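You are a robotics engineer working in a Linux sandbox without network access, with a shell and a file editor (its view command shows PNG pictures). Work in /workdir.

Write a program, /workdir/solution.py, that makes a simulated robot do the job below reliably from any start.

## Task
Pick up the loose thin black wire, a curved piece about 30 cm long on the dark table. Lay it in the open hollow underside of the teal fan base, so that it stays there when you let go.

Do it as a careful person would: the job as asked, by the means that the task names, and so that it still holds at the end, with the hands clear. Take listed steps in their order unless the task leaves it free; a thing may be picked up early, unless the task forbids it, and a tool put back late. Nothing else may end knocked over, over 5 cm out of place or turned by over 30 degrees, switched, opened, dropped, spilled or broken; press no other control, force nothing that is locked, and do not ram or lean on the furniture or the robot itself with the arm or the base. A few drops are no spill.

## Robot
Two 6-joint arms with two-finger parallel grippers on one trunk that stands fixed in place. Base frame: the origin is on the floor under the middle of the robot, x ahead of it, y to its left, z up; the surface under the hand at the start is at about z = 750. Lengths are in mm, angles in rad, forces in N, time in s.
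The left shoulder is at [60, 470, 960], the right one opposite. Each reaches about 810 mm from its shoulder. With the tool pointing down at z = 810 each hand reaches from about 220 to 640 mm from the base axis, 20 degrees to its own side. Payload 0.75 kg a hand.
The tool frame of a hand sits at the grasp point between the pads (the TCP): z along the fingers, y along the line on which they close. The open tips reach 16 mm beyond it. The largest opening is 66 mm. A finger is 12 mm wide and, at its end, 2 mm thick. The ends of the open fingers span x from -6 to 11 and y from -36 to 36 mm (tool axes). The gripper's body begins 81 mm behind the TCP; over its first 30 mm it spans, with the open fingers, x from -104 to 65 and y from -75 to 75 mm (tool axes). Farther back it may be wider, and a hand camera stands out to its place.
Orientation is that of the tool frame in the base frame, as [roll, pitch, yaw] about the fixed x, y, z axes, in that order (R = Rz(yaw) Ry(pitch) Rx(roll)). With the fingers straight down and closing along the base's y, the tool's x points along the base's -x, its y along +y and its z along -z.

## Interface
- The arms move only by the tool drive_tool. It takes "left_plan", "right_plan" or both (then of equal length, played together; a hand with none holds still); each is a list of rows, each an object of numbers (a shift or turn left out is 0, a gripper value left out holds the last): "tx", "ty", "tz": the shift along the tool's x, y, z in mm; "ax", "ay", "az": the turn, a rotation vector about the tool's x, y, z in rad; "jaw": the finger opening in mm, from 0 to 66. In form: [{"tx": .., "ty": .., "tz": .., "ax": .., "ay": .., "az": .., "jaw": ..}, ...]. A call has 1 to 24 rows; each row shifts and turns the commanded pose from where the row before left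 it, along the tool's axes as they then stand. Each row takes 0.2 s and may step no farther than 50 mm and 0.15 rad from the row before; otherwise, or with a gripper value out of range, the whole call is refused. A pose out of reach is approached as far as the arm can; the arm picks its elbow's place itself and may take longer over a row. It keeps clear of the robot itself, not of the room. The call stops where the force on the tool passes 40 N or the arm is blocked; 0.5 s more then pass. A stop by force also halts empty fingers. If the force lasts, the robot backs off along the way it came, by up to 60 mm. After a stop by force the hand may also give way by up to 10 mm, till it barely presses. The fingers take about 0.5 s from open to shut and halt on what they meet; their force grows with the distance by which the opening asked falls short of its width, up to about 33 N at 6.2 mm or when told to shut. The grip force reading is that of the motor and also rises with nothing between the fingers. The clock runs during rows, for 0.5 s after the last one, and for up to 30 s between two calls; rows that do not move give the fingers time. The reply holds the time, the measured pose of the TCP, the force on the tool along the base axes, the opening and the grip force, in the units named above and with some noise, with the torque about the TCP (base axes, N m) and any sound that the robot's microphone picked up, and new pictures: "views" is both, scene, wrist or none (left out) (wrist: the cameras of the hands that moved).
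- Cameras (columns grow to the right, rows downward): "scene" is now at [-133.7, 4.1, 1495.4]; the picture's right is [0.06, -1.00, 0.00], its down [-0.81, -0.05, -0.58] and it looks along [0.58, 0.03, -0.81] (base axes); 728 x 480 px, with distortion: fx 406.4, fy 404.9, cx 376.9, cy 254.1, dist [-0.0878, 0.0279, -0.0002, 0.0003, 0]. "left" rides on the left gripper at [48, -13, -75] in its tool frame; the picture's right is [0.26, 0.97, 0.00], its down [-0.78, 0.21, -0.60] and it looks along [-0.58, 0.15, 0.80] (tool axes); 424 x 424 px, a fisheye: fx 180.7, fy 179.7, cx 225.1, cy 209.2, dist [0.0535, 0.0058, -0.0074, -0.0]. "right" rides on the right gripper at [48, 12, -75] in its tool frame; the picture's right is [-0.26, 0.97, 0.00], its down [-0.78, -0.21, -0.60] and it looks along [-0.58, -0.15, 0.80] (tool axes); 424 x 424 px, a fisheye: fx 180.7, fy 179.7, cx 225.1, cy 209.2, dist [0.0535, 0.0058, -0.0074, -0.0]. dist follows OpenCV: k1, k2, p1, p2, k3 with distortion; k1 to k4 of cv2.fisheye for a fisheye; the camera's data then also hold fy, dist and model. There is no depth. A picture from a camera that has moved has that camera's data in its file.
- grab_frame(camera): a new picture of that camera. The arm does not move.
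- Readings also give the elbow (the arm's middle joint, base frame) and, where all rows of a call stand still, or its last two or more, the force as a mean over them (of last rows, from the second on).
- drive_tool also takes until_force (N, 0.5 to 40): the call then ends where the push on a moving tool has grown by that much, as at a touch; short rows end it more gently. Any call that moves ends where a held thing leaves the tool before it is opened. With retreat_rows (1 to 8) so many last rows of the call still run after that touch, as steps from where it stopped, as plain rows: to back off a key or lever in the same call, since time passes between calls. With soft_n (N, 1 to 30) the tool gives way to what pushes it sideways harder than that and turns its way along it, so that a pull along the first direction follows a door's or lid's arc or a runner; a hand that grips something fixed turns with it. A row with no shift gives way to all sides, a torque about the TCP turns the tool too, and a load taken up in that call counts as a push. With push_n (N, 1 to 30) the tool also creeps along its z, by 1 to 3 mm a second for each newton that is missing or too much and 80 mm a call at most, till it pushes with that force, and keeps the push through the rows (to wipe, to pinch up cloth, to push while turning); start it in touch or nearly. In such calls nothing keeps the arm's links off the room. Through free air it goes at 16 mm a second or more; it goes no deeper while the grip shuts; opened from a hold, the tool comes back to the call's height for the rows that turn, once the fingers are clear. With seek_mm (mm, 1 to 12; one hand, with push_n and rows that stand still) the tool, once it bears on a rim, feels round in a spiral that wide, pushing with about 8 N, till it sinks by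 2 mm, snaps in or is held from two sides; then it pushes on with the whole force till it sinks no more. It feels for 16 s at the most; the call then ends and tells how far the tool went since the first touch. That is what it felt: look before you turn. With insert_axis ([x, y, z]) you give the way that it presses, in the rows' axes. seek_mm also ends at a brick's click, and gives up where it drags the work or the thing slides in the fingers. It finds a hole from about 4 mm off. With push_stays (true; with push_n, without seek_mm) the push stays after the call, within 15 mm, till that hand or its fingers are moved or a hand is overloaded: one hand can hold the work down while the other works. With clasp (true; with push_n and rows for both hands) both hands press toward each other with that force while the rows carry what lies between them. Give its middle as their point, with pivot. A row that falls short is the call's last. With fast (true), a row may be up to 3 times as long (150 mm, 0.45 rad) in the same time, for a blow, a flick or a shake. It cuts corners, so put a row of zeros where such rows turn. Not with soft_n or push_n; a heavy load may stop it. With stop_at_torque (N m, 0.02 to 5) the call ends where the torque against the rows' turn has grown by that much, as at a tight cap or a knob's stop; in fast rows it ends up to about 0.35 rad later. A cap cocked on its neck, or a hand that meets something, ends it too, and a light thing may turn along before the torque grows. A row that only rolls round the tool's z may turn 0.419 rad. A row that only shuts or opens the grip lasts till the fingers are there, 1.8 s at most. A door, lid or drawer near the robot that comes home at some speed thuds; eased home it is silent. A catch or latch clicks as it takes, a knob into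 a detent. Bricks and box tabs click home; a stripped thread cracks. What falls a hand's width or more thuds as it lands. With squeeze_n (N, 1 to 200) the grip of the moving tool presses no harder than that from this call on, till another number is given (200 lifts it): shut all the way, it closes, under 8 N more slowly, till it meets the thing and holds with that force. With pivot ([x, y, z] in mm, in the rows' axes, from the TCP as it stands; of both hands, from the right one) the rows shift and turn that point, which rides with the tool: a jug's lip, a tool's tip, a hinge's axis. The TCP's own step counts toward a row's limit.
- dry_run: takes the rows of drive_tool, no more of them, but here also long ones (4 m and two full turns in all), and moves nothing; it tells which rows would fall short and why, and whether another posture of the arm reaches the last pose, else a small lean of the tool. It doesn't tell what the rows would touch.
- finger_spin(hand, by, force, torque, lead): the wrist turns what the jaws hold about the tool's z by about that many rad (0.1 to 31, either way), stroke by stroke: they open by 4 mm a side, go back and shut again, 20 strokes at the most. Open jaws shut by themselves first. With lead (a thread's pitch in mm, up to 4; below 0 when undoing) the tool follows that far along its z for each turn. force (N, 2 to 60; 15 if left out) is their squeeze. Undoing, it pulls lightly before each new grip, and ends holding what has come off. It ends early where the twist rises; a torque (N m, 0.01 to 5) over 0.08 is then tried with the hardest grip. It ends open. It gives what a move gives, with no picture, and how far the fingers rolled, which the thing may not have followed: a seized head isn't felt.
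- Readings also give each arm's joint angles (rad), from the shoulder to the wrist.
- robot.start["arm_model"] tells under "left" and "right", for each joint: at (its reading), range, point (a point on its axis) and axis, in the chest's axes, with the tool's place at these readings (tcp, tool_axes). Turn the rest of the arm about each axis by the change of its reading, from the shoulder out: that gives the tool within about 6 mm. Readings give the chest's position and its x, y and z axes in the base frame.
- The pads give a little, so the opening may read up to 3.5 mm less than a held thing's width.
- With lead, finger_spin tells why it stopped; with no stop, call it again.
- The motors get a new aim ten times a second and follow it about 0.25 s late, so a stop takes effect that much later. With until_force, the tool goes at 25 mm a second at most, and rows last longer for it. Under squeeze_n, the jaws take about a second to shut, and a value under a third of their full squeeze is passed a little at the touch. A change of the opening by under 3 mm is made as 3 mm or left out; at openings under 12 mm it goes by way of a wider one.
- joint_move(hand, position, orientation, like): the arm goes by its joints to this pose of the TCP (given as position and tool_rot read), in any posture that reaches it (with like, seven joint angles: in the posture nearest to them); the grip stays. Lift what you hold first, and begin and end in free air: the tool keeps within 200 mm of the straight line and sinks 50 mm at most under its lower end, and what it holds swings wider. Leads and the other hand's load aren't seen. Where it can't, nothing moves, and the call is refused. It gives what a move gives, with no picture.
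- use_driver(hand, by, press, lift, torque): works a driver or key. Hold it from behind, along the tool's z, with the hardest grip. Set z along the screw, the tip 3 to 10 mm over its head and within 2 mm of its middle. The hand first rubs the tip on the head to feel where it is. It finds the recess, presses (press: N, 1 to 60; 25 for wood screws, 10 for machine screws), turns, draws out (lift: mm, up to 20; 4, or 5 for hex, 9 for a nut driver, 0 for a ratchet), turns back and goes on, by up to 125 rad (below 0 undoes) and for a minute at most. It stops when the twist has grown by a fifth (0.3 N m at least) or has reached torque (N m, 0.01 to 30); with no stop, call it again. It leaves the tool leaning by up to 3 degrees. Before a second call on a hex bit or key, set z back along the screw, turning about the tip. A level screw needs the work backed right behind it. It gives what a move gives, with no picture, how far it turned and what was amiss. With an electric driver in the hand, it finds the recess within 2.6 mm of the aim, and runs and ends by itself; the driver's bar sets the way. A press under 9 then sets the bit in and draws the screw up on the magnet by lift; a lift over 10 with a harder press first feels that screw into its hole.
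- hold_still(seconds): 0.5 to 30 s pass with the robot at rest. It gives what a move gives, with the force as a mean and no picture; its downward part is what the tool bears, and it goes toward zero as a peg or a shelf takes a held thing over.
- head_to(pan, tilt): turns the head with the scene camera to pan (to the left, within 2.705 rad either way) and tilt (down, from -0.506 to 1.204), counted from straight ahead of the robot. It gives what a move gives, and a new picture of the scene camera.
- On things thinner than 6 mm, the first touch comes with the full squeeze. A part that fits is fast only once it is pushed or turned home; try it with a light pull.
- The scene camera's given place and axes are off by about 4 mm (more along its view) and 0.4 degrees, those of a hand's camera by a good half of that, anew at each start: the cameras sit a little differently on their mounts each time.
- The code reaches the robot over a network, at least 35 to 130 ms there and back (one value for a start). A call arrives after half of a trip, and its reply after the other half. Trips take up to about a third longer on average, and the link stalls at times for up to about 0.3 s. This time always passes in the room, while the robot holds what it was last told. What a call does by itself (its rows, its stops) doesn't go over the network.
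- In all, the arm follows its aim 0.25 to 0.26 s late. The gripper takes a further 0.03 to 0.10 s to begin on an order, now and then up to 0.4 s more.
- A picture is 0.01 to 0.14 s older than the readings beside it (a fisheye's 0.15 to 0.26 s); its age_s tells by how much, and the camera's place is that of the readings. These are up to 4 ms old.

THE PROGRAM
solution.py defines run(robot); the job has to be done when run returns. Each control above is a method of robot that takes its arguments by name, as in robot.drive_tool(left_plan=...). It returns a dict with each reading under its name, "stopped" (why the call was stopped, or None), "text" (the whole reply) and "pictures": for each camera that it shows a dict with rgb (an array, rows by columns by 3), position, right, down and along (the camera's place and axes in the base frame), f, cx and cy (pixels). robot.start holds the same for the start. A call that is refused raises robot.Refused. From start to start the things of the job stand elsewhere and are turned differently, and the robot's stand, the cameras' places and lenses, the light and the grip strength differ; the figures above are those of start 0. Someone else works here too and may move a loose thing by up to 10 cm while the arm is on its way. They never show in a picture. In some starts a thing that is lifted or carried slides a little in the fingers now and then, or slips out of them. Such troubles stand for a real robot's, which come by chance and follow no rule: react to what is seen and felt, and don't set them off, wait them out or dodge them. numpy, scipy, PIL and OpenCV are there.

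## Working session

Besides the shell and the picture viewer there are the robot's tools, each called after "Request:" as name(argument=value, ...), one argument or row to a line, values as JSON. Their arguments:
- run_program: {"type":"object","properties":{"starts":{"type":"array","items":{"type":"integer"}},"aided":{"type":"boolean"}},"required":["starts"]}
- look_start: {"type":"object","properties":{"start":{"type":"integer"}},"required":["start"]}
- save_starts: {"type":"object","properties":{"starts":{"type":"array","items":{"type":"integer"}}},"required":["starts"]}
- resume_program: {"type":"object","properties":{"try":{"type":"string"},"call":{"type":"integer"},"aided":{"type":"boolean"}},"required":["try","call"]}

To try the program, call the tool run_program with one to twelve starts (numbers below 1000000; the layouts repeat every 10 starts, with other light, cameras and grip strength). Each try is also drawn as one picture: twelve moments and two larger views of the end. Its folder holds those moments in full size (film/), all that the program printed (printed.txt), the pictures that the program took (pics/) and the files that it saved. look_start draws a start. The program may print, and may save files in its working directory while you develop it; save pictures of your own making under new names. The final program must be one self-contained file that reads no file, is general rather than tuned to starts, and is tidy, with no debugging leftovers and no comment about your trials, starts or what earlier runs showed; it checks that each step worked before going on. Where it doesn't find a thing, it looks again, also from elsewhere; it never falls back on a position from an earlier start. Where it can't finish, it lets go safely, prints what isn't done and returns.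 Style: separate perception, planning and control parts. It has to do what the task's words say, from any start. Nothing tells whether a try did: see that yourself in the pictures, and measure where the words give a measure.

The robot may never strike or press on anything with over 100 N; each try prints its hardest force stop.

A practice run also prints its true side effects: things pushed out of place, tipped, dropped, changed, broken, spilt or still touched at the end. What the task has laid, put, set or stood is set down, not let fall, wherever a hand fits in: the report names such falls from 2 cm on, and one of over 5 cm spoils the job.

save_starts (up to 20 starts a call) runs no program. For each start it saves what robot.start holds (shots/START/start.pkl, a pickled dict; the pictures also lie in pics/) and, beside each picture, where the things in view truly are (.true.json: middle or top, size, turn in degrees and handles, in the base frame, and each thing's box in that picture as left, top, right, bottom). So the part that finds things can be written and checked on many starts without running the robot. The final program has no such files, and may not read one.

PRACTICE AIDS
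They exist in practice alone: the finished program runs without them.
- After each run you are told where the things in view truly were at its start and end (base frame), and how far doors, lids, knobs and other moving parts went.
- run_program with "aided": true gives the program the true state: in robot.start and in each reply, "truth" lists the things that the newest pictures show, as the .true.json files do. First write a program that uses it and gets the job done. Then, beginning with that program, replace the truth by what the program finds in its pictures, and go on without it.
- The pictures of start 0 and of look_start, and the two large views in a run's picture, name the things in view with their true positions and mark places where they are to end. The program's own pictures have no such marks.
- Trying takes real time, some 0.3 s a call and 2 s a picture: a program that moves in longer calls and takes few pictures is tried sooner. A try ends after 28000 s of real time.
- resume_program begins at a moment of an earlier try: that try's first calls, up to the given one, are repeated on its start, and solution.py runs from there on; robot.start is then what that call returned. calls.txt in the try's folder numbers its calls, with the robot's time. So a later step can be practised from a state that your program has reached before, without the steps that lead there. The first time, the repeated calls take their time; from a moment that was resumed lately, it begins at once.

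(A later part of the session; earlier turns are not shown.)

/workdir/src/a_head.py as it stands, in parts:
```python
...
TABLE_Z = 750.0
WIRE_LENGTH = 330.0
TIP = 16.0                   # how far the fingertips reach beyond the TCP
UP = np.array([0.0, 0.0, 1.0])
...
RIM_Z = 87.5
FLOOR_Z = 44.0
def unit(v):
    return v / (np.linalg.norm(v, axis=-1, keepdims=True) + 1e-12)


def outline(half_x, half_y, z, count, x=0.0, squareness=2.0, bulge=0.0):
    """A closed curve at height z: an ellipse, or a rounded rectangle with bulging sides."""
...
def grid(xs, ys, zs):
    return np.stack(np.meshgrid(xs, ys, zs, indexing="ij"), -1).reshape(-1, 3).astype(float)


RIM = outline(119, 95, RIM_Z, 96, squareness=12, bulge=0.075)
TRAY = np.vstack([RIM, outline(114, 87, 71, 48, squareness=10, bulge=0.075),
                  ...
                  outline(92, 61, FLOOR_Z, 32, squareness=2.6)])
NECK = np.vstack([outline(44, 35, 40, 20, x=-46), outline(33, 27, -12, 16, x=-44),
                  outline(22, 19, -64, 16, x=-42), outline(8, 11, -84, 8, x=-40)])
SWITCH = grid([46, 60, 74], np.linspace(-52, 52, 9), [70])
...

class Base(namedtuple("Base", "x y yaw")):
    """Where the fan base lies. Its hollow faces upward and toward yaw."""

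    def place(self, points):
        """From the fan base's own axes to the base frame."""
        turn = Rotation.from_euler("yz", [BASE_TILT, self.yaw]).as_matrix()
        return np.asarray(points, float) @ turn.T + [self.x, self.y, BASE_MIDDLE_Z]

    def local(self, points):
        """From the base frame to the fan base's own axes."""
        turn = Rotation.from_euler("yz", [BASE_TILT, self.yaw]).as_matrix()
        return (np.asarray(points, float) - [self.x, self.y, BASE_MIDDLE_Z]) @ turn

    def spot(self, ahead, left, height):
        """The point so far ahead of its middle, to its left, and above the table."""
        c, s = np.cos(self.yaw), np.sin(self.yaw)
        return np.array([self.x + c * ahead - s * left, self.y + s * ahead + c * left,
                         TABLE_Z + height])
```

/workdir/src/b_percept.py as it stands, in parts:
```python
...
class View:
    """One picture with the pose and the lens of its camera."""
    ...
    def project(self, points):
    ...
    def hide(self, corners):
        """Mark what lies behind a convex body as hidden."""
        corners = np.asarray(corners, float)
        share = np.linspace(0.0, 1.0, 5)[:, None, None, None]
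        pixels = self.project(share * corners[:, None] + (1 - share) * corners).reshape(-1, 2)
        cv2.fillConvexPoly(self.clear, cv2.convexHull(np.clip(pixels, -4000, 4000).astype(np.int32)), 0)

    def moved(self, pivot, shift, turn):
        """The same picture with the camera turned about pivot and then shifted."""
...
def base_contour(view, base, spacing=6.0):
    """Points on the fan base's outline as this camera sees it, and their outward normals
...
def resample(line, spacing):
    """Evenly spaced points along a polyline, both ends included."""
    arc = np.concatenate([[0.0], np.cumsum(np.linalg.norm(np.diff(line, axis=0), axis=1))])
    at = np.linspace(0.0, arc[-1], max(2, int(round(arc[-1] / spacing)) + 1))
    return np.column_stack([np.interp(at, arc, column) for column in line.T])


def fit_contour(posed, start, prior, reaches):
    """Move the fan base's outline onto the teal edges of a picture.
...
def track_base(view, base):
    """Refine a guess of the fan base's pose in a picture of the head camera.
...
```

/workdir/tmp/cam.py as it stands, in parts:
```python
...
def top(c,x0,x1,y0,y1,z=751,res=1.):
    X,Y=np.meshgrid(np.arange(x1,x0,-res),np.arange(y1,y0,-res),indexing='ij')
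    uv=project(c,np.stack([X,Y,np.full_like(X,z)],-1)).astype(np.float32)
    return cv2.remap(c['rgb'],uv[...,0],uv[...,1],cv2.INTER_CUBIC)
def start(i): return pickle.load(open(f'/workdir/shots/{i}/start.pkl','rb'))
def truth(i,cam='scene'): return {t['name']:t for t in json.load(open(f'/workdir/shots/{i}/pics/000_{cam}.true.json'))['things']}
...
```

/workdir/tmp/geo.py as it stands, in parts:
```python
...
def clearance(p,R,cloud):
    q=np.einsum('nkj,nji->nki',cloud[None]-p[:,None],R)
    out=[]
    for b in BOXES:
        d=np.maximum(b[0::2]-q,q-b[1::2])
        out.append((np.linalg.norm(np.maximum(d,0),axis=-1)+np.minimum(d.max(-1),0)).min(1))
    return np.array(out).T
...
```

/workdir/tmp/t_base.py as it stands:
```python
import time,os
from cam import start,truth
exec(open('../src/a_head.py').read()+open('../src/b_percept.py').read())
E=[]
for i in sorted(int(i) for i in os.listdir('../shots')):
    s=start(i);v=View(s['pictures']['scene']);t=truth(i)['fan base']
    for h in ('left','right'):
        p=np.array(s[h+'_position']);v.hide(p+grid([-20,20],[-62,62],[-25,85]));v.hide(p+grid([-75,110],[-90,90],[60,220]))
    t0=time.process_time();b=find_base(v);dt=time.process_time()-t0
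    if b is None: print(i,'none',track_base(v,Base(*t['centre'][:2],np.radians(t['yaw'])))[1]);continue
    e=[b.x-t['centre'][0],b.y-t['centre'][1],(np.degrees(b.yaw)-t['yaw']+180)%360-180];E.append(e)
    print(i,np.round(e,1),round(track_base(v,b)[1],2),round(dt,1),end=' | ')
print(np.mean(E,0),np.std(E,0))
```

```bash
cd /workdir/tmp; cat > t2.py <<'E'
from cam import start,truth
exec(open('../src/a_head.py').read()+open('../src/b_percept.py').read())
ims=[]
for i in (9,39,0,8):
    s=start(i);v=View(s['pictures']['scene']);t=truth(i)['fan base']
    b,m=track_base(v,Base(*t['centre'][:2],np.radians(t['yaw'])))
    P,n=base_contour(v,b);uv=v.project(b.place(P));o=(uv.mean(0)-55).astype(int)
    im=cv2.resize(v.rgb[o[1]:o[1]+110,o[0]:o[0]+110].astype(np.uint8),None,fx=4,fy=4,interpolation=cv2.INTER_CUBIC)
    for a in (uv-o+.5)*4: cv2.circle(im,tuple(a.astype(int)),1,(255,0,0),-1)
    ims.append(im)
cv2.imwrite('m1.png',np.hstack(ims)[...,::-1])
E
python3 t2.py
```

```text
(no output)
```

View /workdir/tmp/m1.png

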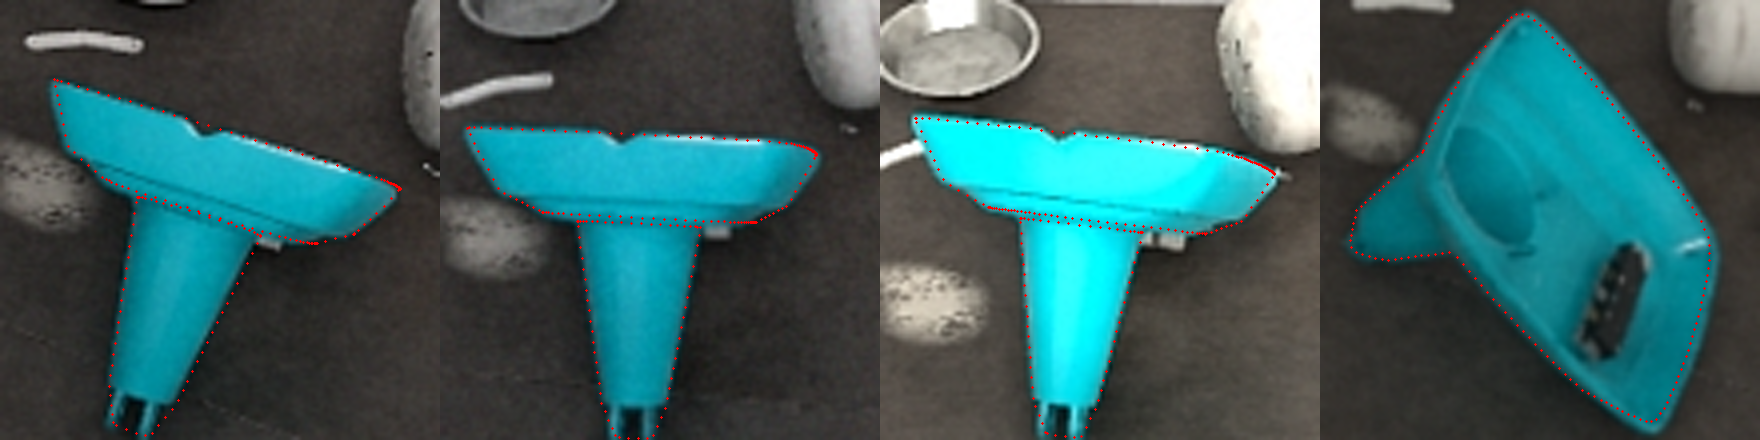

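```bash
cd /workdir/src; python3 - <<'E'
s=open('a_head.py').read()
s=s.replace("outline(44, 35, 40, 20, x=-46), outline(33, 27, -12, 16, x=-44)","outline(46, 36, 52, 20, x=-46), outline(33, 26, -12, 16, x=-44)").replace("outline(22, 19, -64, 16, x=-42)","outline(21, 17, -64, 16, x=-42)")
open('a_head.py','w').write(s)
E
cat > c_wire.py <<'E'
# ---- The wire ------------------------------------------------------------------------

def line_kernels(count=16, length=3.5):
    """For each direction: a short line segment as a filter, and the unit step across it."""
    rows, columns = np.mgrid[-9:10, -9:10]
    for angle in np.arange(count) * np.pi / count:
        c, s = np.cos(angle), np.sin(angle)
        kernel = np.exp(-0.5 * (((columns * c + rows * s) / length) ** 2
                                + ((rows * c - columns * s) / 0.6) ** 2))
        yield (kernel / kernel.sum()).astype(np.float32), np.array([-s, c])


def shifted(image, step):
    move = np.array([[1, 0, -step[0]], [0, 1, -step[1]]], np.float32)
    return cv2.warpAffine(image, move, image.shape[1::-1], borderMode=cv2.BORDER_REPLICATE)


def dark_ridges(grey, ground, flank=3.0, length=3.5):
    """The crests of thin dark lines that have ground on both sides. Returns for each pixel how
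    much darker than its brighter-lit sides it is (as a logarithm; 0 off a crest), and the
    scatter of that figure on bare ground."""
    level = np.log(grey + 5.0)
    ground = ground.astype(np.float32)
    contrast = np.zeros_like(level)
    crest = np.zeros(level.shape, bool)
    for kernel, across in line_kernels(length=length):
        line = cv2.filter2D(level, -1, kernel)
        sides = shifted(line, flank * across), shifted(line, -flank * across)
        depth = np.minimum(*sides) - line - 0.5 * np.abs(sides[0] - sides[1])
        on_ground = np.minimum(shifted(ground, (flank + 1) * across), shifted(ground, -(flank + 1) * across))
        better = (depth > contrast) & (on_ground > 0.5)
        lowest = (line <= shifted(line, across)) & (line <= shifted(line, -across))
        contrast[better], crest[better] = depth[better], lowest[better]
    bare = ground > 0
    ripple = (line - 0.5 * (sides[0] + sides[1]))[bare]
    noise = 1.48 * np.median(np.abs(ripple)) if bare.any() else 1.0
    return contrast * crest, noise


def strands(contrast, weak, strong, gap):
    """Group crest pixels into strands. Yields (pixels, longest path through them, contrast)."""
    labels, count = ndimage.label(contrast > weak, np.ones((3, 3)))
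    sizes = np.bincount(labels.ravel(), minlength=count + 1)
    peaks = np.bincount(labels[contrast > strong], minlength=count + 1)
    rows, columns = np.nonzero(((sizes >= 6) & (peaks > 0))[labels] & (labels > 0))
    if len(rows) < 2:
        return
    pixels = np.column_stack([columns, rows]).astype(float)
    pairs = cKDTree(pixels).query_pairs(gap, output_type="ndarray")
    steps = np.linalg.norm(pixels[pairs[:, 0]] - pixels[pairs[:, 1]], axis=1)
    graph = sparse.csr_matrix((steps ** 1.5, pairs.T), shape=(len(pixels),) * 2)
    count, group = csgraph.connected_components(graph, directed=False)
    for members in (np.flatnonzero(group == g) for g in range(count)):
        if len(members) < 10:
            continue
        far = members[csgraph.dijkstra(graph, False, members[0])[members].argmax()]
        distance, before = csgraph.dijkstra(graph, False, far, return_predecessors=True)
        path = [members[distance[members].argmax()]]
        while path[-1] != far:
            path.append(before[path[-1]])
        line = ndimage.gaussian_filter1d(pixels[path], 2.0, axis=0, mode="nearest")
        yield pixels[members], line, float(np.mean(contrast[rows[members], columns[members]]))


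def length_of(line):
    return float(np.linalg.norm(np.diff(line, axis=0), axis=1).sum())


Wire = namedtuple("Wire", "line points contrast")      # line: its course; points: all that is seen of it


def table_ground(rgb, valid):
    """Where a plan view shows the bare dark table top."""
    smooth = cv2.medianBlur(np.clip(rgb, 0, 255).astype(np.uint8), 7).astype(np.float32) + 5.0
    level = np.log(smooth.mean(2))
    warmth = np.log(smooth[..., 0] / smooth[..., 2])
    green = np.log(smooth[..., 1] / np.sqrt(smooth[..., 0] * smooth[..., 2]))
    plain = valid & (np.abs(warmth) < 0.5) & (np.abs(green) < 0.15)
    if plain.sum() < 200:
        return plain
    usual = np.median(level[plain])
    return plain & (level < usual + 0.55) & (level > usual - 0.9)


def wires_on_table(view, low, high, cell):
    """Thin dark strands on the table between two corners, seen in a plan view with this cell size."""
    plan = np.stack(np.meshgrid(np.arange(low[0], high[0], cell), np.arange(low[1], high[1], cell),
                                [TABLE_Z + 1.0]), -1)[:, :, 0]
    pixels = view.project(plan).astype(np.float32)
    rgb = cv2.remap(view.rgb, pixels, None, cv2.INTER_CUBIC).clip(0, 255)
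    valid = cv2.erode(cv2.remap(view.clear, pixels, None, cv2.INTER_NEAREST), np.ones((3, 3))) > 0
    contrast, noise = dark_ridges(rgb.mean(2), table_ground(rgb, valid))

    def lift(cells):
        return np.column_stack([np.asarray(low[:2]) + cell * cells, np.full(len(cells), TABLE_Z + 1.0)])

    weak = max(2.2 * noise, 0.03)
    return [Wire(resample(lift(line), 3.0), lift(cells), depth)
            for cells, line, depth in strands(contrast * valid, weak, 1.7 * weak, 6.0)]


E
cat > ../tmp/t_wire.py <<'E'
import time,os,sys
from cam import start,truth
exec(open('../src/a_head.py').read()+open('../src/b_percept.py').read()+open('../src/c_wire.py').read())
ims=[]
for i in sorted(int(i) for i in os.listdir('../shots')):
    s=start(i);v=View(s['pictures']['scene']);t=truth(i)['black wire']
    for h in ('left','right'):
        p=np.array(s[h+'_position']);v.hide(p+grid([-20,20],[-62,62],[-25,85]));v.hide(p+grid([-75,110],[-90,90],[60,220]))
    v.hide(grid([-100,178],[-700,700],[833]))
    t0=time.process_time();W=wires_on_table(v,(170,-700),(760,700),1.8);dt=time.process_time()-t0
    W=sorted(W,key=lambda w:-length_of(w.line)*w.contrast)
    print(i,' '.join(('*' if np.linalg.norm(w.line.mean(0)-t['centre'])<110 else '')+f"{length_of(w.line):.0f}/{w.contrast:.2f}" for w in W[:6]),end=' | ')
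    if i in (5,11,8,30,22,36):
        im=v.rgb.astype(np.uint8).copy()
        for k,w in enumerate(W): cv2.polylines(im,[v.project(w.line).astype(np.int32)],False,(255,0,0) if k==0 else (255,255,0),1)
        ims.append(im[100:420,100:728])
print(dt)
cv2.imwrite('m1.png',np.vstack([np.hstack(ims[:3]),np.hstack(ims[3:])])[...,::-1])
E
cd ../tmp; export OMP_NUM_THREADS=1 OPENBLAS_NUM_THREADS=1; python3 t_base.py | tr '|' '\n' | awk '{print $1,$(NF-1)}' | tr '\n' ','; python3 t_wire.py
```

```text
0 0.93,1 1.0,2 1.0,3 1.0,4 none,5 1.0,6 0.96,7 0.96,8 0.96,9 0.87,10 0.93,11 1.0,12 0.99,13 1.0,14 0.96,15 1.0,16 0.98,17 0.94,18 0.97,19 0.89,20 0.94,21 1.0,22 1.0,23 1.0,24 0.93,25 1.0,26 0.97,27 0.95,28 0.95,29 0.92,30 none,34 0.96,36 0.98,37 0.93,38 0.96,39 0.88,47 0.96,48 0.91,57 0.96,58 0.97,[0.53311127 4.9418732,0 228/0.48 315/0.24 *162/0.15 113/0.19 95/0.22 68/0.21 | 1 *400/0.22 *239/0.13 72/0.26 66/0.15 *92/0.11 20/0.28 | 2 *324/0.11 157/0.17 117/0.19 64/0.24 94/0.15 73/0.18 | 3 512/0.18 *347/0.14 132/0.29 51/0.54 169/0.15 103/0.21 | 4 75/0.29 91/0.24 96/0.19 *135/0.12 55/0.29 76/0.13 | 5 *167/0.14 56/0.28 25/0.39 49/0.20 *73/0.13 27/0.34 | 6 144/0.20 67/0.38 *164/0.14 101/0.23 135/0.14 53/0.26 | 7 *140/0.10 69/0.18 77/0.15 71/0.14 59/0.17 36/0.24 | 8 122/0.20 105/0.19 *144/0.10 50/0.22 51/0.21 42/0.23 | 9 92/0.26 *133/0.17 76/0.29 54/0.29 60/0.21 60/0.20 | 10 196/0.43 159/0.32 91/0.29 *151/0.16 68/0.34 46/0.50 | 11 *220/0.15 95/0.22 65/0.32 59/0.31 55/0.31 54/0.26 | 12 326/0.29 *325/0.13 48/0.35 56/0.16 24/0.29 37/0.17 | 13 *342/0.11 75/0.24 71/0.23 67/0.23 46/0.23 87/0.09 | 14 125/0.16 *151/0.13 76/0.25 68/0.28 99/0.17 65/0.24 | 15 173/0.24 55/0.47 86/0.29 102/0.24 91/0.24 *143/0.15 | 16 *142/0.13 82/0.19 48/0.23 *87/0.12 78/0.09 59/0.06 | 17 148/0.22 *150/0.17 65/0.26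 79/0.18 64/0.22 58/0.18 | 18 294/0.19 107/0.29 *166/0.10 106/0.14 102/0.14 93/0.14 | 19 79/0.49 186/0.21 89/0.42 169/0.22 85/0.26 *159/0.13 | 20 282/0.19 80/0.32 *149/0.10 65/0.22 72/0.19 64/0.19 | 21 212/0.24 *353/0.12 104/0.18 71/0.22 78/0.18 27/0.34 | 22 268/0.22 *339/0.11 106/0.30 111/0.13 144/0.10 52/0.19 | 23 409/0.23 *344/0.12 98/0.21 35/0.30 24/0.23 48/0.11 | 24 230/0.22 117/0.31 *153/0.11 60/0.22 64/0.20 47/0.25 | 25 192/0.48 289/0.27 85/0.26 *151/0.14 84/0.24 78/0.25 | 26 108/0.20 *173/0.12 84/0.16 72/0.19 39/0.20 51/0.12 | 27 *151/0.12 55/0.17 *88/0.09 68/0.10 62/0.11 81/0.08 | 28 *145/0.19 87/0.24 92/0.21 87/0.21 *66/0.12 27/0.30 | 29 *154/0.10 86/0.16 *70/0.09 88/0.07 17/0.23 57/0.06 | 30 98/0.39 *174/0.14 96/0.17 78/0.20 62/0.24 56/0.26 | 34 228/0.21 109/0.25 *162/0.11 44/0.38 104/0.15 62/0.20 | 36 *162/0.14 99/0.23 36/0.29 *64/0.15 89/0.08 67/0.10 | 37 *124/0.17 86/0.20 75/0.21 49/0.16 *57/0.13 55/0.11 | 38 *162/0.11 72/0.24 103/0.15 70/0.19 44/0.25 33/0.20 | 39 184/0.37 169/0.27 122/0.21 136/0.19 96/0.21 *152/0.12 | 47 *139/0.18 87/0.25 74/0.23 33/0.40 *64/0.13 28/0.29 | 48 *181/0.14 81/0.20 53/0.28 89/0.14 *85/0.13 43/0.16 | 57 *176/0.09 61/0.27 97/0.16 90/0.15 83/0.15 89/0.10 | 58 *164/0.16 87/0.25 82/0.25 88/0.18 *72/0.15 51/0.14 | 0.26312786299999935
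```

View /workdir/tmp/m1.png

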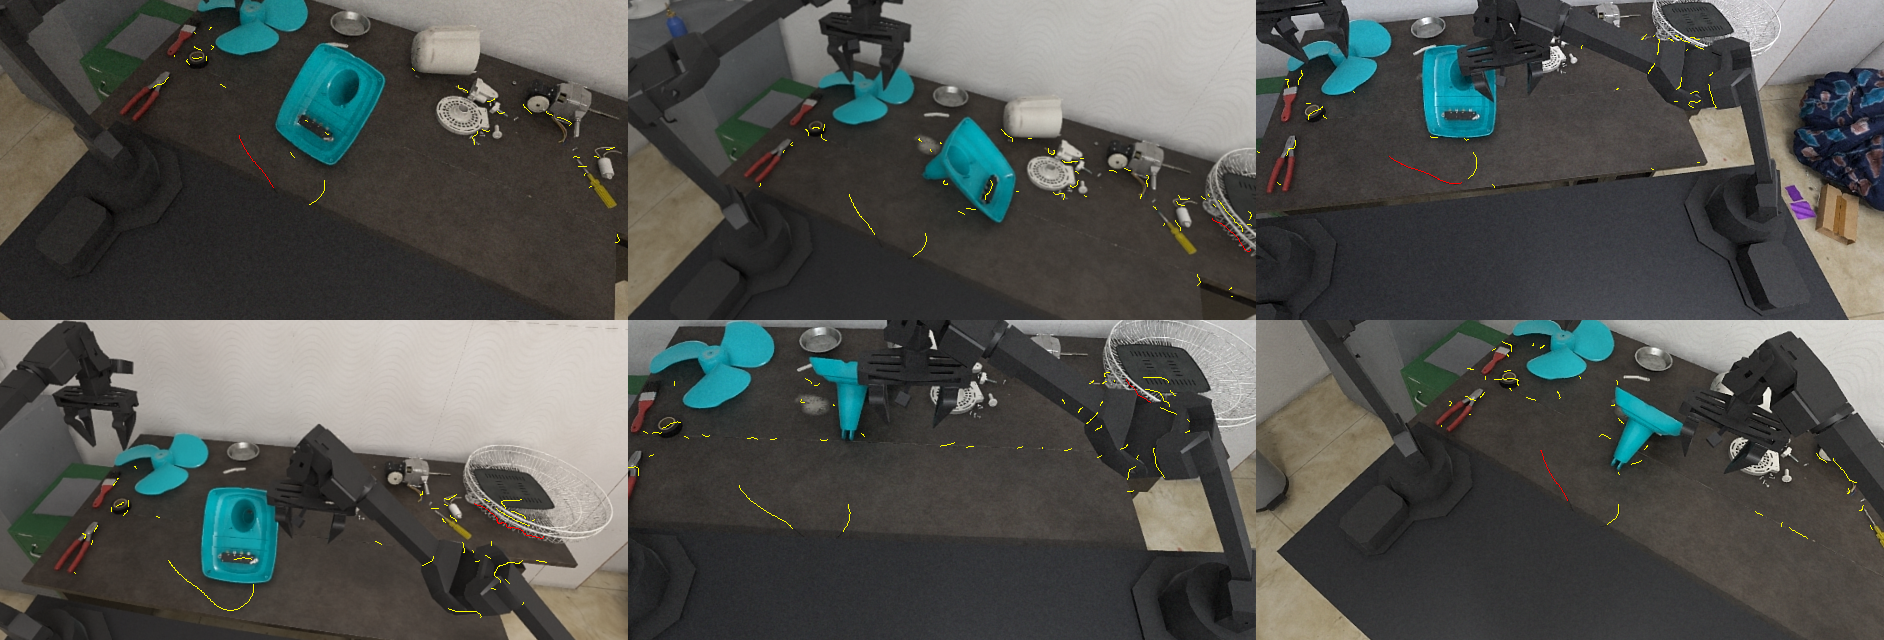

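```bash
cd /workdir/src; python3 - <<'E'
s=open('c_wire.py').read()
i=s.index('Wire = namedtuple')
s=s[:i]+'''# line: its course from end to end; points: all that is seen of it; worth: how much of its length
# lies on open table, which tells it from the seams and shadows of other things.
Wire = namedtuple("Wire", "line points contrast worth")


def table_ground(rgb, valid):
    """Where a plan view shows the dark table top, and where it is also bare all round."""
    smooth = cv2.medianBlur(rgb.astype(np.uint8), 9).astype(np.float32) + 5.0
    level = np.log(smooth.mean(2))
    warmth = np.log(smooth[..., 0] / smooth[..., 2])
    green = np.log(smooth[..., 1] / np.sqrt(smooth[..., 0] * smooth[..., 2]))
    ground = valid & (np.abs(warmth) < 0.5) & (np.abs(green) < 0.15)
    if ground.sum() < 200:
        return ground, ground
    usual = np.median(level[ground])
    ground &= (level < usual + 0.55) & (level > usual - 0.9)
    glint = np.log(cv2.GaussianBlur(rgb.max(2), (0, 0), 0.8) + 5.0) - np.log(smooth.max(2))
    disc = cv2.getStructuringElement(cv2.MORPH_ELLIPSE, (13, 13))
    uneven = cv2.morphologyEx(level, cv2.MORPH_GRADIENT, disc) > 0.3
    flaws = valid & (~ground | (glint > 0.1 + 4.5 * np.median(np.abs(glint[ground]))))
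    return ground, ~uneven & (cv2.dilate(flaws.astype(np.uint8), disc) == 0)


def wires_on_table(view, low, high, cell):
    """Thin dark strands on the table between two corners, the most wire-like first.
    They are sought in a plan view with this cell size."""
    plan = grid(np.arange(low[0], high[0], cell), [0], [TABLE_Z + 1.0])[None] \\
        + grid([0], np.arange(low[1], high[1], cell), [0])[:, None]
    pixels = view.project(plan).astype(np.float32)
    rgb = cv2.remap(view.rgb, pixels, None, cv2.INTER_CUBIC).clip(0, 255)
    valid = cv2.erode(cv2.remap(view.clear, pixels, None, cv2.INTER_NEAREST), np.ones((3, 3))) > 0
    ground, bare = table_ground(rgb, valid)
    contrast, noise = dark_ridges(rgb.mean(2), ground)

    def lift(cells):
        return np.column_stack([np.asarray(low[:2]) + cell * cells, np.full(len(cells), TABLE_Z + 1.0)])

    weak = max(2.2 * noise, 0.03)
    wires = []
    for cells, line, depth in strands(contrast * valid, weak, 1.7 * weak, 6.0):
        on_bare = bare[cells[:, 1].astype(int), cells[:, 0].astype(int)]
        wires.append(Wire(resample(lift(line), 3.0), lift(cells), depth, 1.1 * cell * on_bare.sum()))
    return sorted(wires, key=lambda wire: -wire.worth * wire.contrast)


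'''
open('c_wire.py','w').write(s)
s=open('../tmp/t_wire.py').read()
s=s.replace("    W=sorted(W,key=lambda w:-length_of(w.line)*w.contrast)\n","").replace("{length_of(w.line):.0f}/{w.contrast:.2f}","{length_of(w.line):.0f}/{w.worth:.0f}/{w.contrast*100:.0f}").replace("W[:6]","W[:3]")
s=s.replace("    v.hide(grid([-100","""        e=np.array(s[h+'_elbow']);cube=grid([-1,1],[-1,1],[-1,1])*48;sh=np.array([60,470 if h=='left' else -470,960.])
        v.hide(np.vstack([cube+e,cube+p+[0,0,200]]));v.hide(np.vstack([cube+e,cube+sh]));v.hide(sh+grid([-110,110],[-110,110],[-127,30]))
    v.hide(grid([-100""")
open('../tmp/t_wire.py','w').write(s)
E
cd ../tmp; python3 t_wire.py
```

```text
0 *162/220/15 22/83/18 *72/109/11 | 1 *400/457/22 *239/333/13 *92/125/11 | 2 *324/404/11 26/85/13 158/30/17 | 3 512/537/17 *351/588/14 42/166/5 | 4 *135/204/12 *53/85/12 96/51/19 | 5 *167/238/14 *73/97/13 12/40/9 | 6 *162/253/14 *63/107/15 60/188/6 | 7 *140/198/10 *85/121/7 64/91/8 | 8 *144/210/10 27/40/25 *72/95/8 | 9 *133/198/17 *56/83/17 92/34/26 | 10 *151/218/16 25/87/21 *62/85/17 | 11 *222/321/15 *85/137/11 62/137/10 | 12 326/244/29 *327/455/13 *51/89/12 | 13 *342/568/11 70/135/7 87/81/9 | 14 *153/208/13 *62/91/12 84/36/23 | 15 *143/216/14 87/50/28 *61/107/12 | 16 *142/222/13 *87/123/12 78/71/9 | 17 *152/216/16 *65/101/13 60/87/9 | 18 *166/226/10 83/174/12 *73/109/9 | 19 124/410/15 *159/240/13 *72/97/11 | 20 *149/234/10 57/133/9 *65/93/7 | 21 *355/495/12 113/65/16 43/95/9 | 22 *339/440/11 111/73/13 30/20/17 | 23 409/362/23 *344/505/11 34/75/5 | 24 *153/230/11 *78/109/10 57/103/5 | 25 *151/206/14 66/117/16 *68/101/12 | 26 *173/289/12 108/73/20 89/220/5 | 27 *151/204/12 *88/121/9 81/79/8 | 28 *145/212/19 27/85/30 *66/89/12 | 29 *154/248/10 *70/97/9 26/59/4 | 30 *174/248/13 *67/95/13 38/42/14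 | 34 *156/212/12 40/46/19 19/59/13 | 36 *162/238/14 *64/99/14 99/44/23 | 37 *125/188/17 130/73/17 *59/89/12 | 38 *162/234/11 26/63/24 *62/99/10 | 39 *152/204/12 71/91/18 *69/105/11 | 47 *139/194/18 *64/93/13 36/89/8 | 48 *181/283/14 *82/129/13 32/55/6 | 57 *178/283/9 *75/133/8 97/38/16 | 58 *164/259/16 *72/117/15 41/103/5 | 0.3125179539999987
```

```bash
cd /workdir/tmp; sed -i 's/if i in (5,11,8,30,22,36):/if i in (1,3,12,23,19,18):/; s/for k,w in enumerate(W): /for k,w in enumerate(W[:3]): /; s/v.project(w.line).astype(np.int32)/(v.project(w.line)+[0,4]).astype(np.int32)/; s/im=v.rgb.astype(np.uint8).copy()/im=(255*(v.rgb\/255)**.6).astype(np.uint8)/' t_wire.py; python3 t_wire.py >/dev/null
```

```text
(no output)
```

View /workdir/tmp/m1.png

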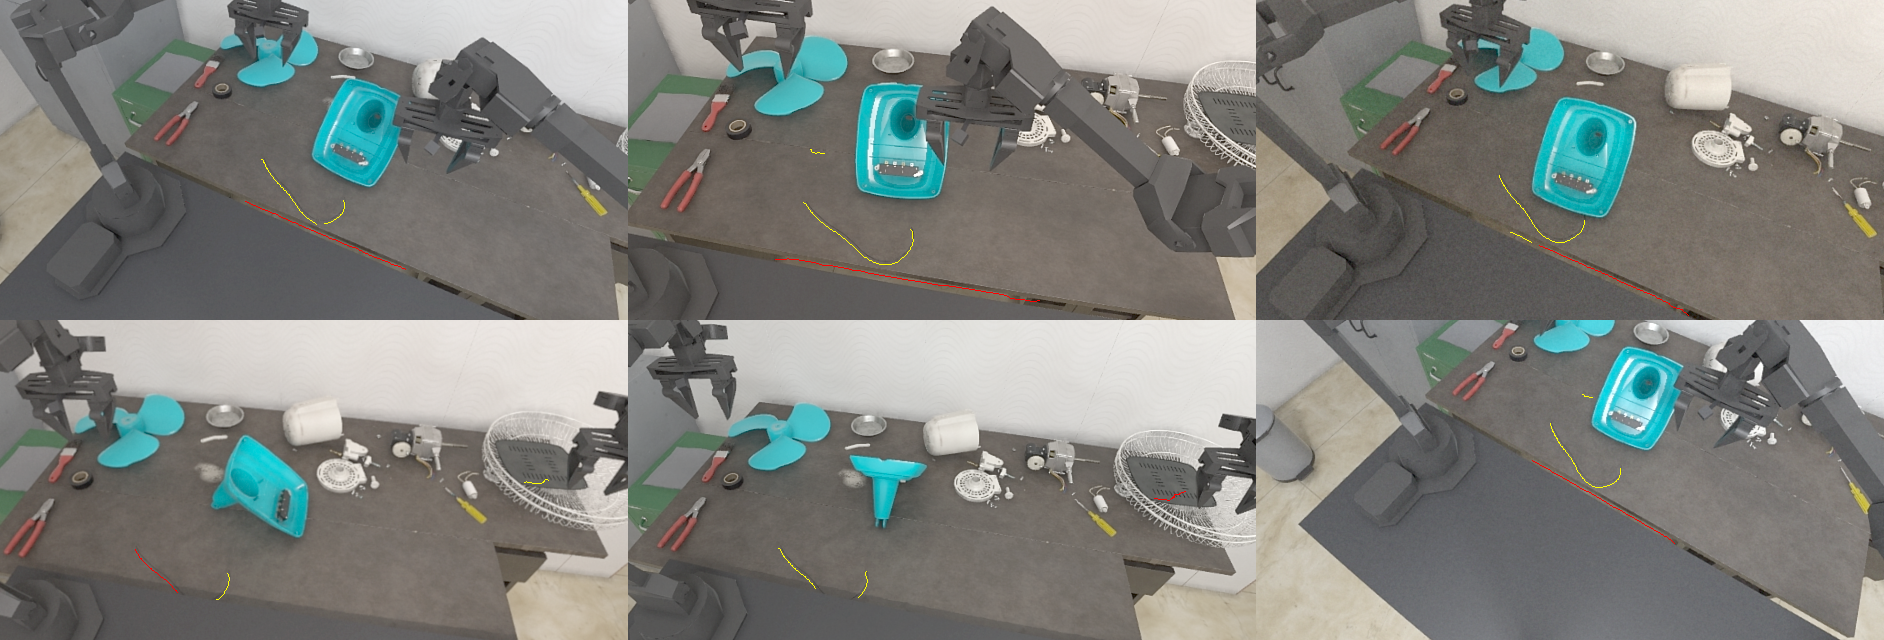

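```bash
cd /workdir/src; python3 - <<'E'
s=open('c_wire.py').read()
old=s[s.index("        on_bare = bare["):s.index("    return sorted(wires")]
new='''        line = resample(lift(line), 3.0)
        length = length_of(line)
        bow = np.linalg.svd(line - line.mean(0), compute_uv=False)[1] / np.sqrt(len(line))
        if bow < 0.004 * length or length > 1.4 * WIRE_LENGTH:
            continue        # an edge or a seam of the table
        on_bare = bare[cells[:, 1].astype(int), cells[:, 0].astype(int)].mean()
        bushy = cell * len(cells) > 2.6 * length
        wires.append(Wire(line, lift(cells), depth, length * on_bare * (0.4 if bushy else 1.0)))
'''
s=s.replace(old,new).replace("-wire.worth * wire.contrast","-wire.worth * min(wire.contrast, 0.15)")
open('c_wire.py','w').write(s)

s=open('a_head.py').read()
i=s.index("RIM = outline");j=s.index("class Base(")
s=s[:i]+'''def tray_rings(count):
    """The tray's wall as rings, from the rim down to the floor."""
    return np.array([outline(119, 95, RIM_Z, count, squareness=12, bulge=0.075),
                     outline(114, 87, 71, count, squareness=10, bulge=0.075),
                     outline(107, 78, 55, count, squareness=8, bulge=0.06),
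                     outline(92, 61, FLOOR_Z, count, squareness=2.6)])


def neck_rings(count):
    return np.array([outline(46, 36, 52, count, x=-46), outline(21, 17, -64, count, x=-42),
                     outline(8, 11, -84, count, x=-40)])


RIM = tray_rings(96)[0]
TRAY = np.vstack([RIM, *tray_rings(48)[1:]])
NECK = np.vstack(neck_rings(20))
SWITCH = np.array([[45, 75], [-53, 53], [FLOOR_Z, 71]], float)      # the speed switch in the hollow

# The hand with its fingers nearly shut, as boxes in tool axes. Each comes with the part of the
# usual clearance that it can do without, since the pose is known best at the fingertips.
HAND = [(np.array(box, float), spare) for box, spare in [
    ([[-6, 8], [-8, 8], [0, TIP]], 12.0),
    ([[-10, 12], [-20, 20], [-22, 0]], 8.0),
    ([[-16, 18], [-38, 38], [-81, -22]], 4.0),
    ([[-26, 26], [-75, 75], [-108, -76]], 0.0),      # rail
    ([[-34, 34], [-40, 40], [-108, -81]], 0.0),
    ([[30, 65], [-26, 26], [-92, -68]], 0.0),        # camera
    ([[-106, -30], [-24, 24], [-140, -86]], 0.0),    # bracket
    ([[-32, 32], [-32, 32], [-220, -108]], 0.0)]]    # wrist

# The plate that carries the arms overhangs the table: its front and top, from a shoulder.
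PLATE_AHEAD = 121.0
PLATE_BELOW = 127.0


def finger_bodies(opening):
    """The corners of the two fingers in tool axes, with a small margin."""
    for side in (-1.0, 1.0):
        inner = opening / 2.0 - 1.5
        yield np.vstack([grid([-6, 9], side * np.array([inner, inner + 6]), [TIP + 1.5]),
                         grid([-17, 19], side * np.array([inner, inner + 39]), [-26, -81])])


'''+s[j:]
open('a_head.py','w').write(s)
E
cat > d_more.py <<'E'
def view_past_robot(picture, bodies):
    """A view with the robot's own parts marked as hiding the room."""
    view = View(picture)
    for corners in bodies:
        ahead = (corners - view.position) @ view.axes[2]
        if ahead.max() > 20.0:
            view.hide(corners)
    return view


def hand_offset(view, base, tip):
    """How the hand truly stands to the fan base, against its readings, from its own camera:
    a shift and a turn about the fingertips. None if the picture does not confirm the base."""
    def posed(x):
        return view.moved(tip, x[:3], Rotation.from_rotvec(x[3:] / 100.0).as_matrix()), base

    prior = np.array([0.15, 0.15, 0.25, 0.35, 0.35, 0.35])
    x, in_view, match = fit_contour(posed, np.zeros(6), prior, (22, 14, 8, 5, 3))
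    if in_view < 0.3 or match < 0.65 or np.linalg.norm(x[:3]) > 35.0 or np.linalg.norm(x[3:]) > 16.0:
        return None
    return x[:3], Rotation.from_rotvec(x[3:] / 100.0).as_matrix()


E
cat > e_plan.py <<'E'
# ======================================================================================
# Planning
# ======================================================================================
# A pose is a row of six numbers: the fingertips' place, the horizontal vector by which the hand
# leans from upright (its length is the angle), and the hand's yaw. Paths run straight between poses.

FINGERS_DOWN = np.diag([-1.0, 1.0, -1.0])


def leaning(lean):
    return Rotation.from_rotvec(np.column_stack([-lean[:, 1], lean[:, 0], np.zeros(len(lean))]))


def tool_frames(poses):
    """The TCPs and the tool axes (as columns) of these poses."""
    poses = np.atleast_2d(poses)
    axes = (leaning(poses[:, 3:5]) * Rotation.from_rotvec(poses[:, 5:] * UP)).as_matrix() @ FINGERS_DOWN
    return poses[:, :3] - TIP * axes[:, :, 2], axes


def between(first, last, count):
    """count poses after first, up to last; the new axis comes before the last one."""
    share = np.arange(1, count + 1)[:, None] / count
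    return first[..., None, :] * (1 - share) + last[..., None, :] * share


class Kinematics:
    """One arm: a turning shoulder, two links and a spherical wrist."""

    def __init__(self, start, hand):
        model = start["arm_model"][hand]
        points = np.array(model["point"], float)
        upper = points[3] - points[1]
        self.shoulder = points[1] + start["chest position"]
        self.upper = np.linalg.norm(upper)
        self.fore = np.linalg.norm(points[5] - points[3])
        self.hand = np.linalg.norm(np.array(model["tcp"]) - points[5])
        slope = np.arctan2(np.cross(UP, upper) @ model["axis"][1], upper[2])
        self.steepest = model["range"][1][1] + slope - model["at"][1]
        self.most_bend, self.most_roll = model["range"][5][1], model["range"][6][1]

    def solve(self, tcp, axes):
        wrist = tcp - self.hand * axes[:, :, 2]
        x, y, z = (wrist - self.shoulder).T
        heading, span = np.arctan2(y, x), np.sqrt(x * x + y * y + z * z)
        slope = np.arctan2(np.hypot(x, y), z) - np.arccos(np.clip(
            (self.upper ** 2 + span ** 2 - self.fore ** 2) / (2 * self.upper * span), -1, 1))
        elbow = self.shoulder + self.upper * np.column_stack(
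            [np.sin(slope) * np.cos(heading), np.sin(slope) * np.sin(heading), np.cos(slope)])
        fore = unit(wrist - elbow)
        level = np.column_stack([-np.sin(heading), np.cos(heading), np.zeros(len(heading))])
        hinge = unit(np.cross(fore, axes[:, :, 2]))

        def angle(a, b, about):
            return np.arctan2(np.sum(np.cross(a, b) * about, 1), np.sum(a * b, 1))

        return dict(wrist=wrist, elbow=elbow, heading=heading, span=span, slope=slope,
                    twist=angle(level, hinge, fore), bend=angle(fore, axes[:, :, 2], hinge),
                    roll=angle(hinge, axes[:, :, 1], axes[:, :, 2]))

    def strain(self, poses):
        """By how much (roughly in mm) each pose lies outside what the arm reaches with ease.
        Near full stretch the joints' friction reads as a large force, so that is left out."""
        arm = self.solve(*tool_frames(poses))
        wound = np.abs(arm["heading"] - np.atleast_2d(poses)[:, 5])
        excess = [arm["span"] - (self.upper + self.fore - 24.0), 170.0 - arm["span"],
                  300.0 * (arm["slope"] - (self.steepest - 0.08)),
                  100.0 * (arm["bend"] - (self.most_bend - 0.3)), 100.0 * (0.25 - arm["bend"]),
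                  100.0 * (np.abs(arm["twist"]) - 1.2),
                  100.0 * (np.maximum(np.abs(arm["roll"]), wound) - (self.most_roll - 0.25))]
        return np.maximum(excess, 0.0).sum(0)

    def pose_of(self, tcp, axes):
        back = -axes[:, 2]
        lean = unit(back[:2]) * np.arccos(np.clip(back[2], -1, 1))
        upright = leaning(lean[None]).as_matrix()[0].T @ axes @ FINGERS_DOWN
        arm = self.solve(tcp[None], axes[None])
        wound = arm["heading"][0] - arm["roll"][0]
        yaw = wound + wrapped(np.arctan2(upright[1, 0], upright[0, 0]) - wound)
        return np.array([*(tcp + TIP * axes[:, 2]), *lean, yaw])

    def heading_to(self, place):
        return np.arctan2(place[1] - self.shoulder[1], place[0] - self.shoulder[0])


def wrapped(angle):
    return (angle + np.pi) % (2.0 * np.pi) - np.pi


class Clearance:
    """How far the hand keeps from the fan base."""
    CELL, HALF = 4.0, 240.0

    def __init__(self):
        surface = [grid(*(np.arange(low, high, 3.0) for low, high in SWITCH))]
        tray = tray_rings(300)
        for rings in (np.concatenate([tray, tray[-1:] * [0, 0, 1]]), neck_rings(100)):
            surface += [between(a, b, 40).reshape(-1, 3) for a, b in zip(rings[:-1], rings[1:])] + [rings[0]]
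        free = np.ones((int(2 * self.HALF / self.CELL) + 1,) * 3, bool)
        free[self.cells(np.vstack(surface))] = False
        self.field = (ndimage.distance_transform_edt(free) * self.CELL).astype(np.float32)
        skins = []
        for box, spare in HAND:
            points = grid(*(np.linspace(low, high, int((high - low) / 18.0) + 2) for low, high in box))
            skin = points[((points == box[:, 0]) | (points == box[:, 1])).any(1)]
            skins.append(np.column_stack([skin, np.full(len(skin), spare)]))
        self.skin, self.spare = np.vstack(skins)[:, :3], np.vstack(skins)[:, 3]

    def cells(self, local):
        index = np.rint((np.clip(local, -self.HALF, self.HALF) + self.HALF) / self.CELL).astype(int)
        return index[..., 0], index[..., 1], index[..., 2]

    def of_points(self, base, points):
        return self.field[self.cells(base.local(points))]

    def hand_points(self, poses):
        tcp, axes = tool_frames(poses)
        return tcp[:, None] + self.skin @ axes.transpose(0, 2, 1)

    def of_hand(self, base, kinematics, poses):
        arm = kinematics.solve(*tool_frames(poses))
        forearm = self.of_points(base, between(arm["elbow"], arm["wrist"], 8)).min(1) - 45.0
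        return np.minimum((self.of_points(base, self.hand_points(poses)) + self.spare).min(1), forearm)


def minimise(cost, centre, spread, rounds=14, count=160):
    """Cross-entropy search. cost takes rows of unknowns; returns the best row and its cost."""
    random = np.random.default_rng(0)
    rows = np.vstack([centre, centre + spread * random.standard_normal((2 * count, len(centre)))])
    for _ in range(rounds):
        costs = cost(rows)
        best = rows[np.argsort(costs)[:count // 8]]
        scatter = 1.8 * np.cov(best.T) + np.diag((0.01 * np.asarray(spread)) ** 2)
        rows = np.vstack([best, random.multivariate_normal(best.mean(0), scatter, count)])
    return best[0], costs.min()


# Places of the fingertips over the fan base: ahead of its middle, to its left, above the table.
CARRY_HEIGHT = 350.0            # the hanging wire passes over the top of the rim
ENTRY = (52.0, 0.0, 225.0)      # the wire's ends hang just above the floor of the hollow
RELEASE = (80.0, 0.0, 68.0)     # the wire lies in the hollow

LayPlan = namedtuple("LayPlan", "over entry release clearance strain cost")


def plan_lay(base, kinematics, clearance):
    """The poses that lower the hanging wire into the hollow, with the hand leaning and turned
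    so that it keeps clear of the rim and within the arm's reach."""
    over, entry = base.spot(*ENTRY[:2], CARRY_HEIGHT), base.spot(*ENTRY)
    heading = kinematics.heading_to(entry)

    def poses_of(rows):
        release = np.column_stack([base.spot(*rows[:, :3].T).T, rows[:, 3:6]])
        return (np.column_stack([np.tile(over, (len(rows), 1)), rows[:, 9:11], rows[:, 8]]),
                np.column_stack([np.tile(entry, (len(rows), 1)), rows[:, 6:9]]), release)

    def measures(rows):
        first, second, last = poses_of(rows)
        way = np.concatenate([second[:, None], between(second, last, 5)], 1)
        gaps = clearance.of_hand(base, kinematics, way.reshape(-1, 6)).reshape(len(rows), -1)
        whole = np.concatenate([first[:, None], between(first, second, 2)[:, :1], way], 1)
        return gaps.min(1), kinematics.strain(whole.reshape(-1, 6)).reshape(len(rows), -1).max(1)

    def cost(rows):
        gap, strain = measures(rows)
        leans = rows[:, [3, 4, 6, 7, 9, 10]].reshape(-1, 3, 2)
        turning = (np.linalg.norm(np.diff(leans, axis=1), axis=2) ** 2).sum(1) + (rows[:, 5] - rows[:, 8]) ** 2
        return (2.0 * np.maximum(30.0 - gap, 0.0) + 3.0 * np.maximum(20.0 - gap, 0.0) + 6.0 * strain
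                + np.sum(((rows[:, :3] - RELEASE) / [9.0, 10.0, 4.5]) ** 2, 1)
                + 25.0 * turning + 4.0 * np.sum(leans ** 2, (1, 2)) + 1.5 * (rows[:, 5] - heading) ** 2)

    spread = np.array([15, 15, 10, 0.35, 0.35, 0.5, 0.35, 0.35, 0.5, 0.35, 0.35])
    tries = [minimise(cost, np.array([*RELEASE, 0, 0, yaw, 0, 0, yaw, 0, 0]), spread, rounds=20)
             for yaw in heading + np.array([-1.2, 0.0, 1.2])]
    row, least = min(tries, key=lambda found: found[1])
    gap, strain = measures(row[None])
    return LayPlan(*(pose[0] for pose in poses_of(row[None])), gap[0], strain[0], least)


def course_of(line):
    """The arc length and the direction at each point of a wire's line."""
    arc = np.concatenate([[0.0], np.cumsum(np.linalg.norm(np.diff(line, axis=0), axis=1))])
    along = ndimage.gaussian_filter1d(np.gradient(line, axis=0), 2.0, axis=0, mode="nearest")
    return arc, np.arctan2(along[:, 1], along[:, 0])


def plan_grasp(wire, base, kinematics, clearance):
    """The pose that pinches the wire as near its middle as there is room for, or None."""
    arc, direction = course_of(wire.line)
    plate_front, plate_top = kinematics.shoulder[0] + PLATE_AHEAD, kinematics.shoulder[2] - PLATE_BELOW
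    poses, costs = [], []
    for index in np.flatnonzero((arc > 8.0) & (arc < arc[-1] - 8.0))[::2]:
        place, along = wire.line[index], direction[index]
        heading = kinematics.heading_to(place)
        for flip in (0.0, np.pi):
            yaw = heading + wrapped(along + flip - heading)
            for lean in (0.0, -0.25, 0.25, -0.5, 0.5):      # only along the wire: both tips stay down
                poses.append([*place[:2], TABLE_Z, lean * np.cos(along), lean * np.sin(along), yaw])
                costs.append(0.5 * abs(arc[index] - arc[-1] / 2.0) + 60.0 * abs(lean) + 3.0 * abs(yaw - heading))
    if not poses:
        return None
    poses, costs = np.array(poses), np.array(costs)
    way = np.stack([backed_off(poses, distance) for distance in (0.0, 30.0, 60.0, 110.0)], 1).reshape(-1, 6)
    gap = clearance.of_hand(base, kinematics, way).reshape(len(poses), -1).min(1)
    strain = kinematics.strain(way).reshape(len(poses), -1).max(1)
    points = clearance.hand_points(poses)
    plate_gap = np.maximum(points[..., 0] - plate_front, points[..., 2] - plate_top).min(1)
    costs += 3.0 * np.maximum(32.0 - gap, 0.0) + 3.0 * np.maximum(10.0 - plate_gap, 0.0) + 5.0 * strain
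    costs[(gap < 18.0) | (plate_gap < 3.0) | (strain > 12.0)] = np.inf
    return poses[costs.argmin()] if np.isfinite(costs.min()) else None


def backed_off(poses, distance):
    """The poses drawn back along the fingers."""
    result = np.array(poses, float)
    result[..., :3] -= distance * tool_frames(poses)[1][:, :, 2].reshape(result[..., :3].shape)
    return result


def plan_survey(points, base, kinematics, clearance):
    """A pose from which the hand's camera sees these points of the table past its fingers."""
    middle = 0.5 * (points.min(0) + points.max(0))
    heading = kinematics.heading_to(middle)
    poses = np.array([[middle[0] + ahead * np.cos(yaw), middle[1] + ahead * np.sin(yaw), TABLE_Z + height,
                       lean * np.cos(heading), lean * np.sin(heading), yaw]
                      for yaw in heading + np.linspace(-2.4, 2.4, 17) for ahead in (20.0, 50.0, 80.0)
                      for height in (130.0, 170.0, 220.0) for lean in (0.0, -0.4)])
    tcp, axes = tool_frames(poses)
    seen = (points[None] - tcp[:, None]) @ axes - [48.0, 0.0, -75.0]      # from the camera, in tool axes
    angle = np.arctan2(seen[..., 0], np.hypot(seen[..., 1], seen[..., 2]))
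    missed = np.mean((angle > 0.36) | (angle < -0.3), 1)
    costs = (200.0 * missed + 0.1 * np.linalg.norm(seen, axis=2).mean(1) + 4.0 * np.abs(poses[:, 5] - heading)
             + 5.0 * kinematics.strain(poses)
             + 5.0 * np.maximum(50.0 - clearance.of_hand(base, kinematics, poses), 0.0))
    return poses[costs.argmin()]


E
python3 - <<'E'
s=open('/workdir/src/a_head.py').read()
old=s[s.index("        return np.array([self.x + c * ahead"):]
s=s.replace(old,"        return np.array([self.x + c * ahead - s * left, self.y + s * ahead + c * left, TABLE_Z + height])\n\n\n")
open('/workdir/src/a_head.py','w').write(s)
E
cat > ../tmp/lib.py <<'E'
import glob as _g
exec(''.join(open(f).read() for f in sorted(_g.glob('/workdir/src/[a-f]_*.py'))))
from cam import start,truth,load
import time,glob,sys,os
np.set_printoptions(suppress=True,linewidth=200,precision=2)
LAY={0:(562,151,-7),1:(535,103,172),2:(474,188,-176),3:(547,140,-176),4:(544,145,-11),5:(481,188,166),6:(476,138,-7),7:(428,46,83),8:(473,180,-89),9:(516,193,3)}
def lay(k): x,y,a=LAY[k%10];return Base(x,y,np.radians(a))
E
cd ../tmp; cat > t3.py <<'E'
from lib import *
t0=time.process_time();K=Kinematics(start(0),'left');C=Clearance();print(time.process_time()-t0,len(C.skin),K.steepest)
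for k in range(10):
    b=lay(k);t0=time.process_time();P=plan_lay(b,K,C)
    d=P.release[:3]-b.spot(0,0,0);c,s=np.cos(b.yaw),np.sin(b.yaw)
    print(k,np.round([d[0]*c+d[1]*s,d[1]*c-d[0]*s,d[2]]),P.over[3:],P.entry[3:],P.release[3:],np.round(P[3:],1),round(time.process_time()-t0,1))
E
export OMP_NUM_THREADS=1 OPENBLAS_NUM_THREADS=1; python3 t3.py;  python3 t_wire.py | tr '|' '\n' | awk '{print $1,$2,$3}' | grep -v '^[0-9]* \*'
```

```text
0.12618135800000002 578 1.4176857679178676
0 [105.  20.  77.] [-0.77  0.36 -0.39] [-0.52  0.1  -0.39] [-0.41  0.32 -0.19] [11.3  0.1 90.7] 1.6
1 [84. -0. 70.] [-0.33  0.23 -0.45] [-0.28  0.16 -0.45] [-0.22  0.09 -0.49] [30.5  0.   2.3] 1.7
2 [82.  0. 70.] [-0.09  0.03 -0.62] [-0.13  0.03 -0.62] [-0.18  0.03 -0.63] [29.9  0.   0.8] 1.7
3 [83.  2. 70.] [-0.36  0.15 -0.66] [-0.32  0.06 -0.66] [-0.24  0.01 -0.65] [29.9  0.   2.3] 1.7
4 [118.  -5.  75.] [-0.51  0.51 -0.36] [-0.24  0.43 -0.36] [-0.41  0.43 -0.44] [20.   0.  47.7] 1.6
5 [84.  0. 70.] [-0.15  0.03 -0.61] [-0.18  0.04 -0.61] [-0.21  0.08 -0.61] [30.5  0.   1. ] 1.6
6 [90.  6. 71.] [-0.41  0.25 -0.2 ] [-0.2  0.1 -0.2] [-0.08  0.17 -0.25] [29.9  0.   6. ] 1.6
7 [84. -2. 71.] [-0.11  0.33 -0.59] [-0.01  0.31 -0.59] [ 0.01  0.27 -0.59] [32.   0.   2.3] 1.5
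8 [83. -0. 71.] [-0.36  0.07 -0.69] [-0.29  0.03 -0.69] [-0.22 -0.05 -0.68] [29.9  0.   2.3] 1.6
9 [90. -1. 72.] [-0.38  0.32 -0.18] [-0.2   0.24 -0.18] [-0.09  0.2  -0.18] [29.9  0.   5.1] 1.6
0.32152945300000013  
```

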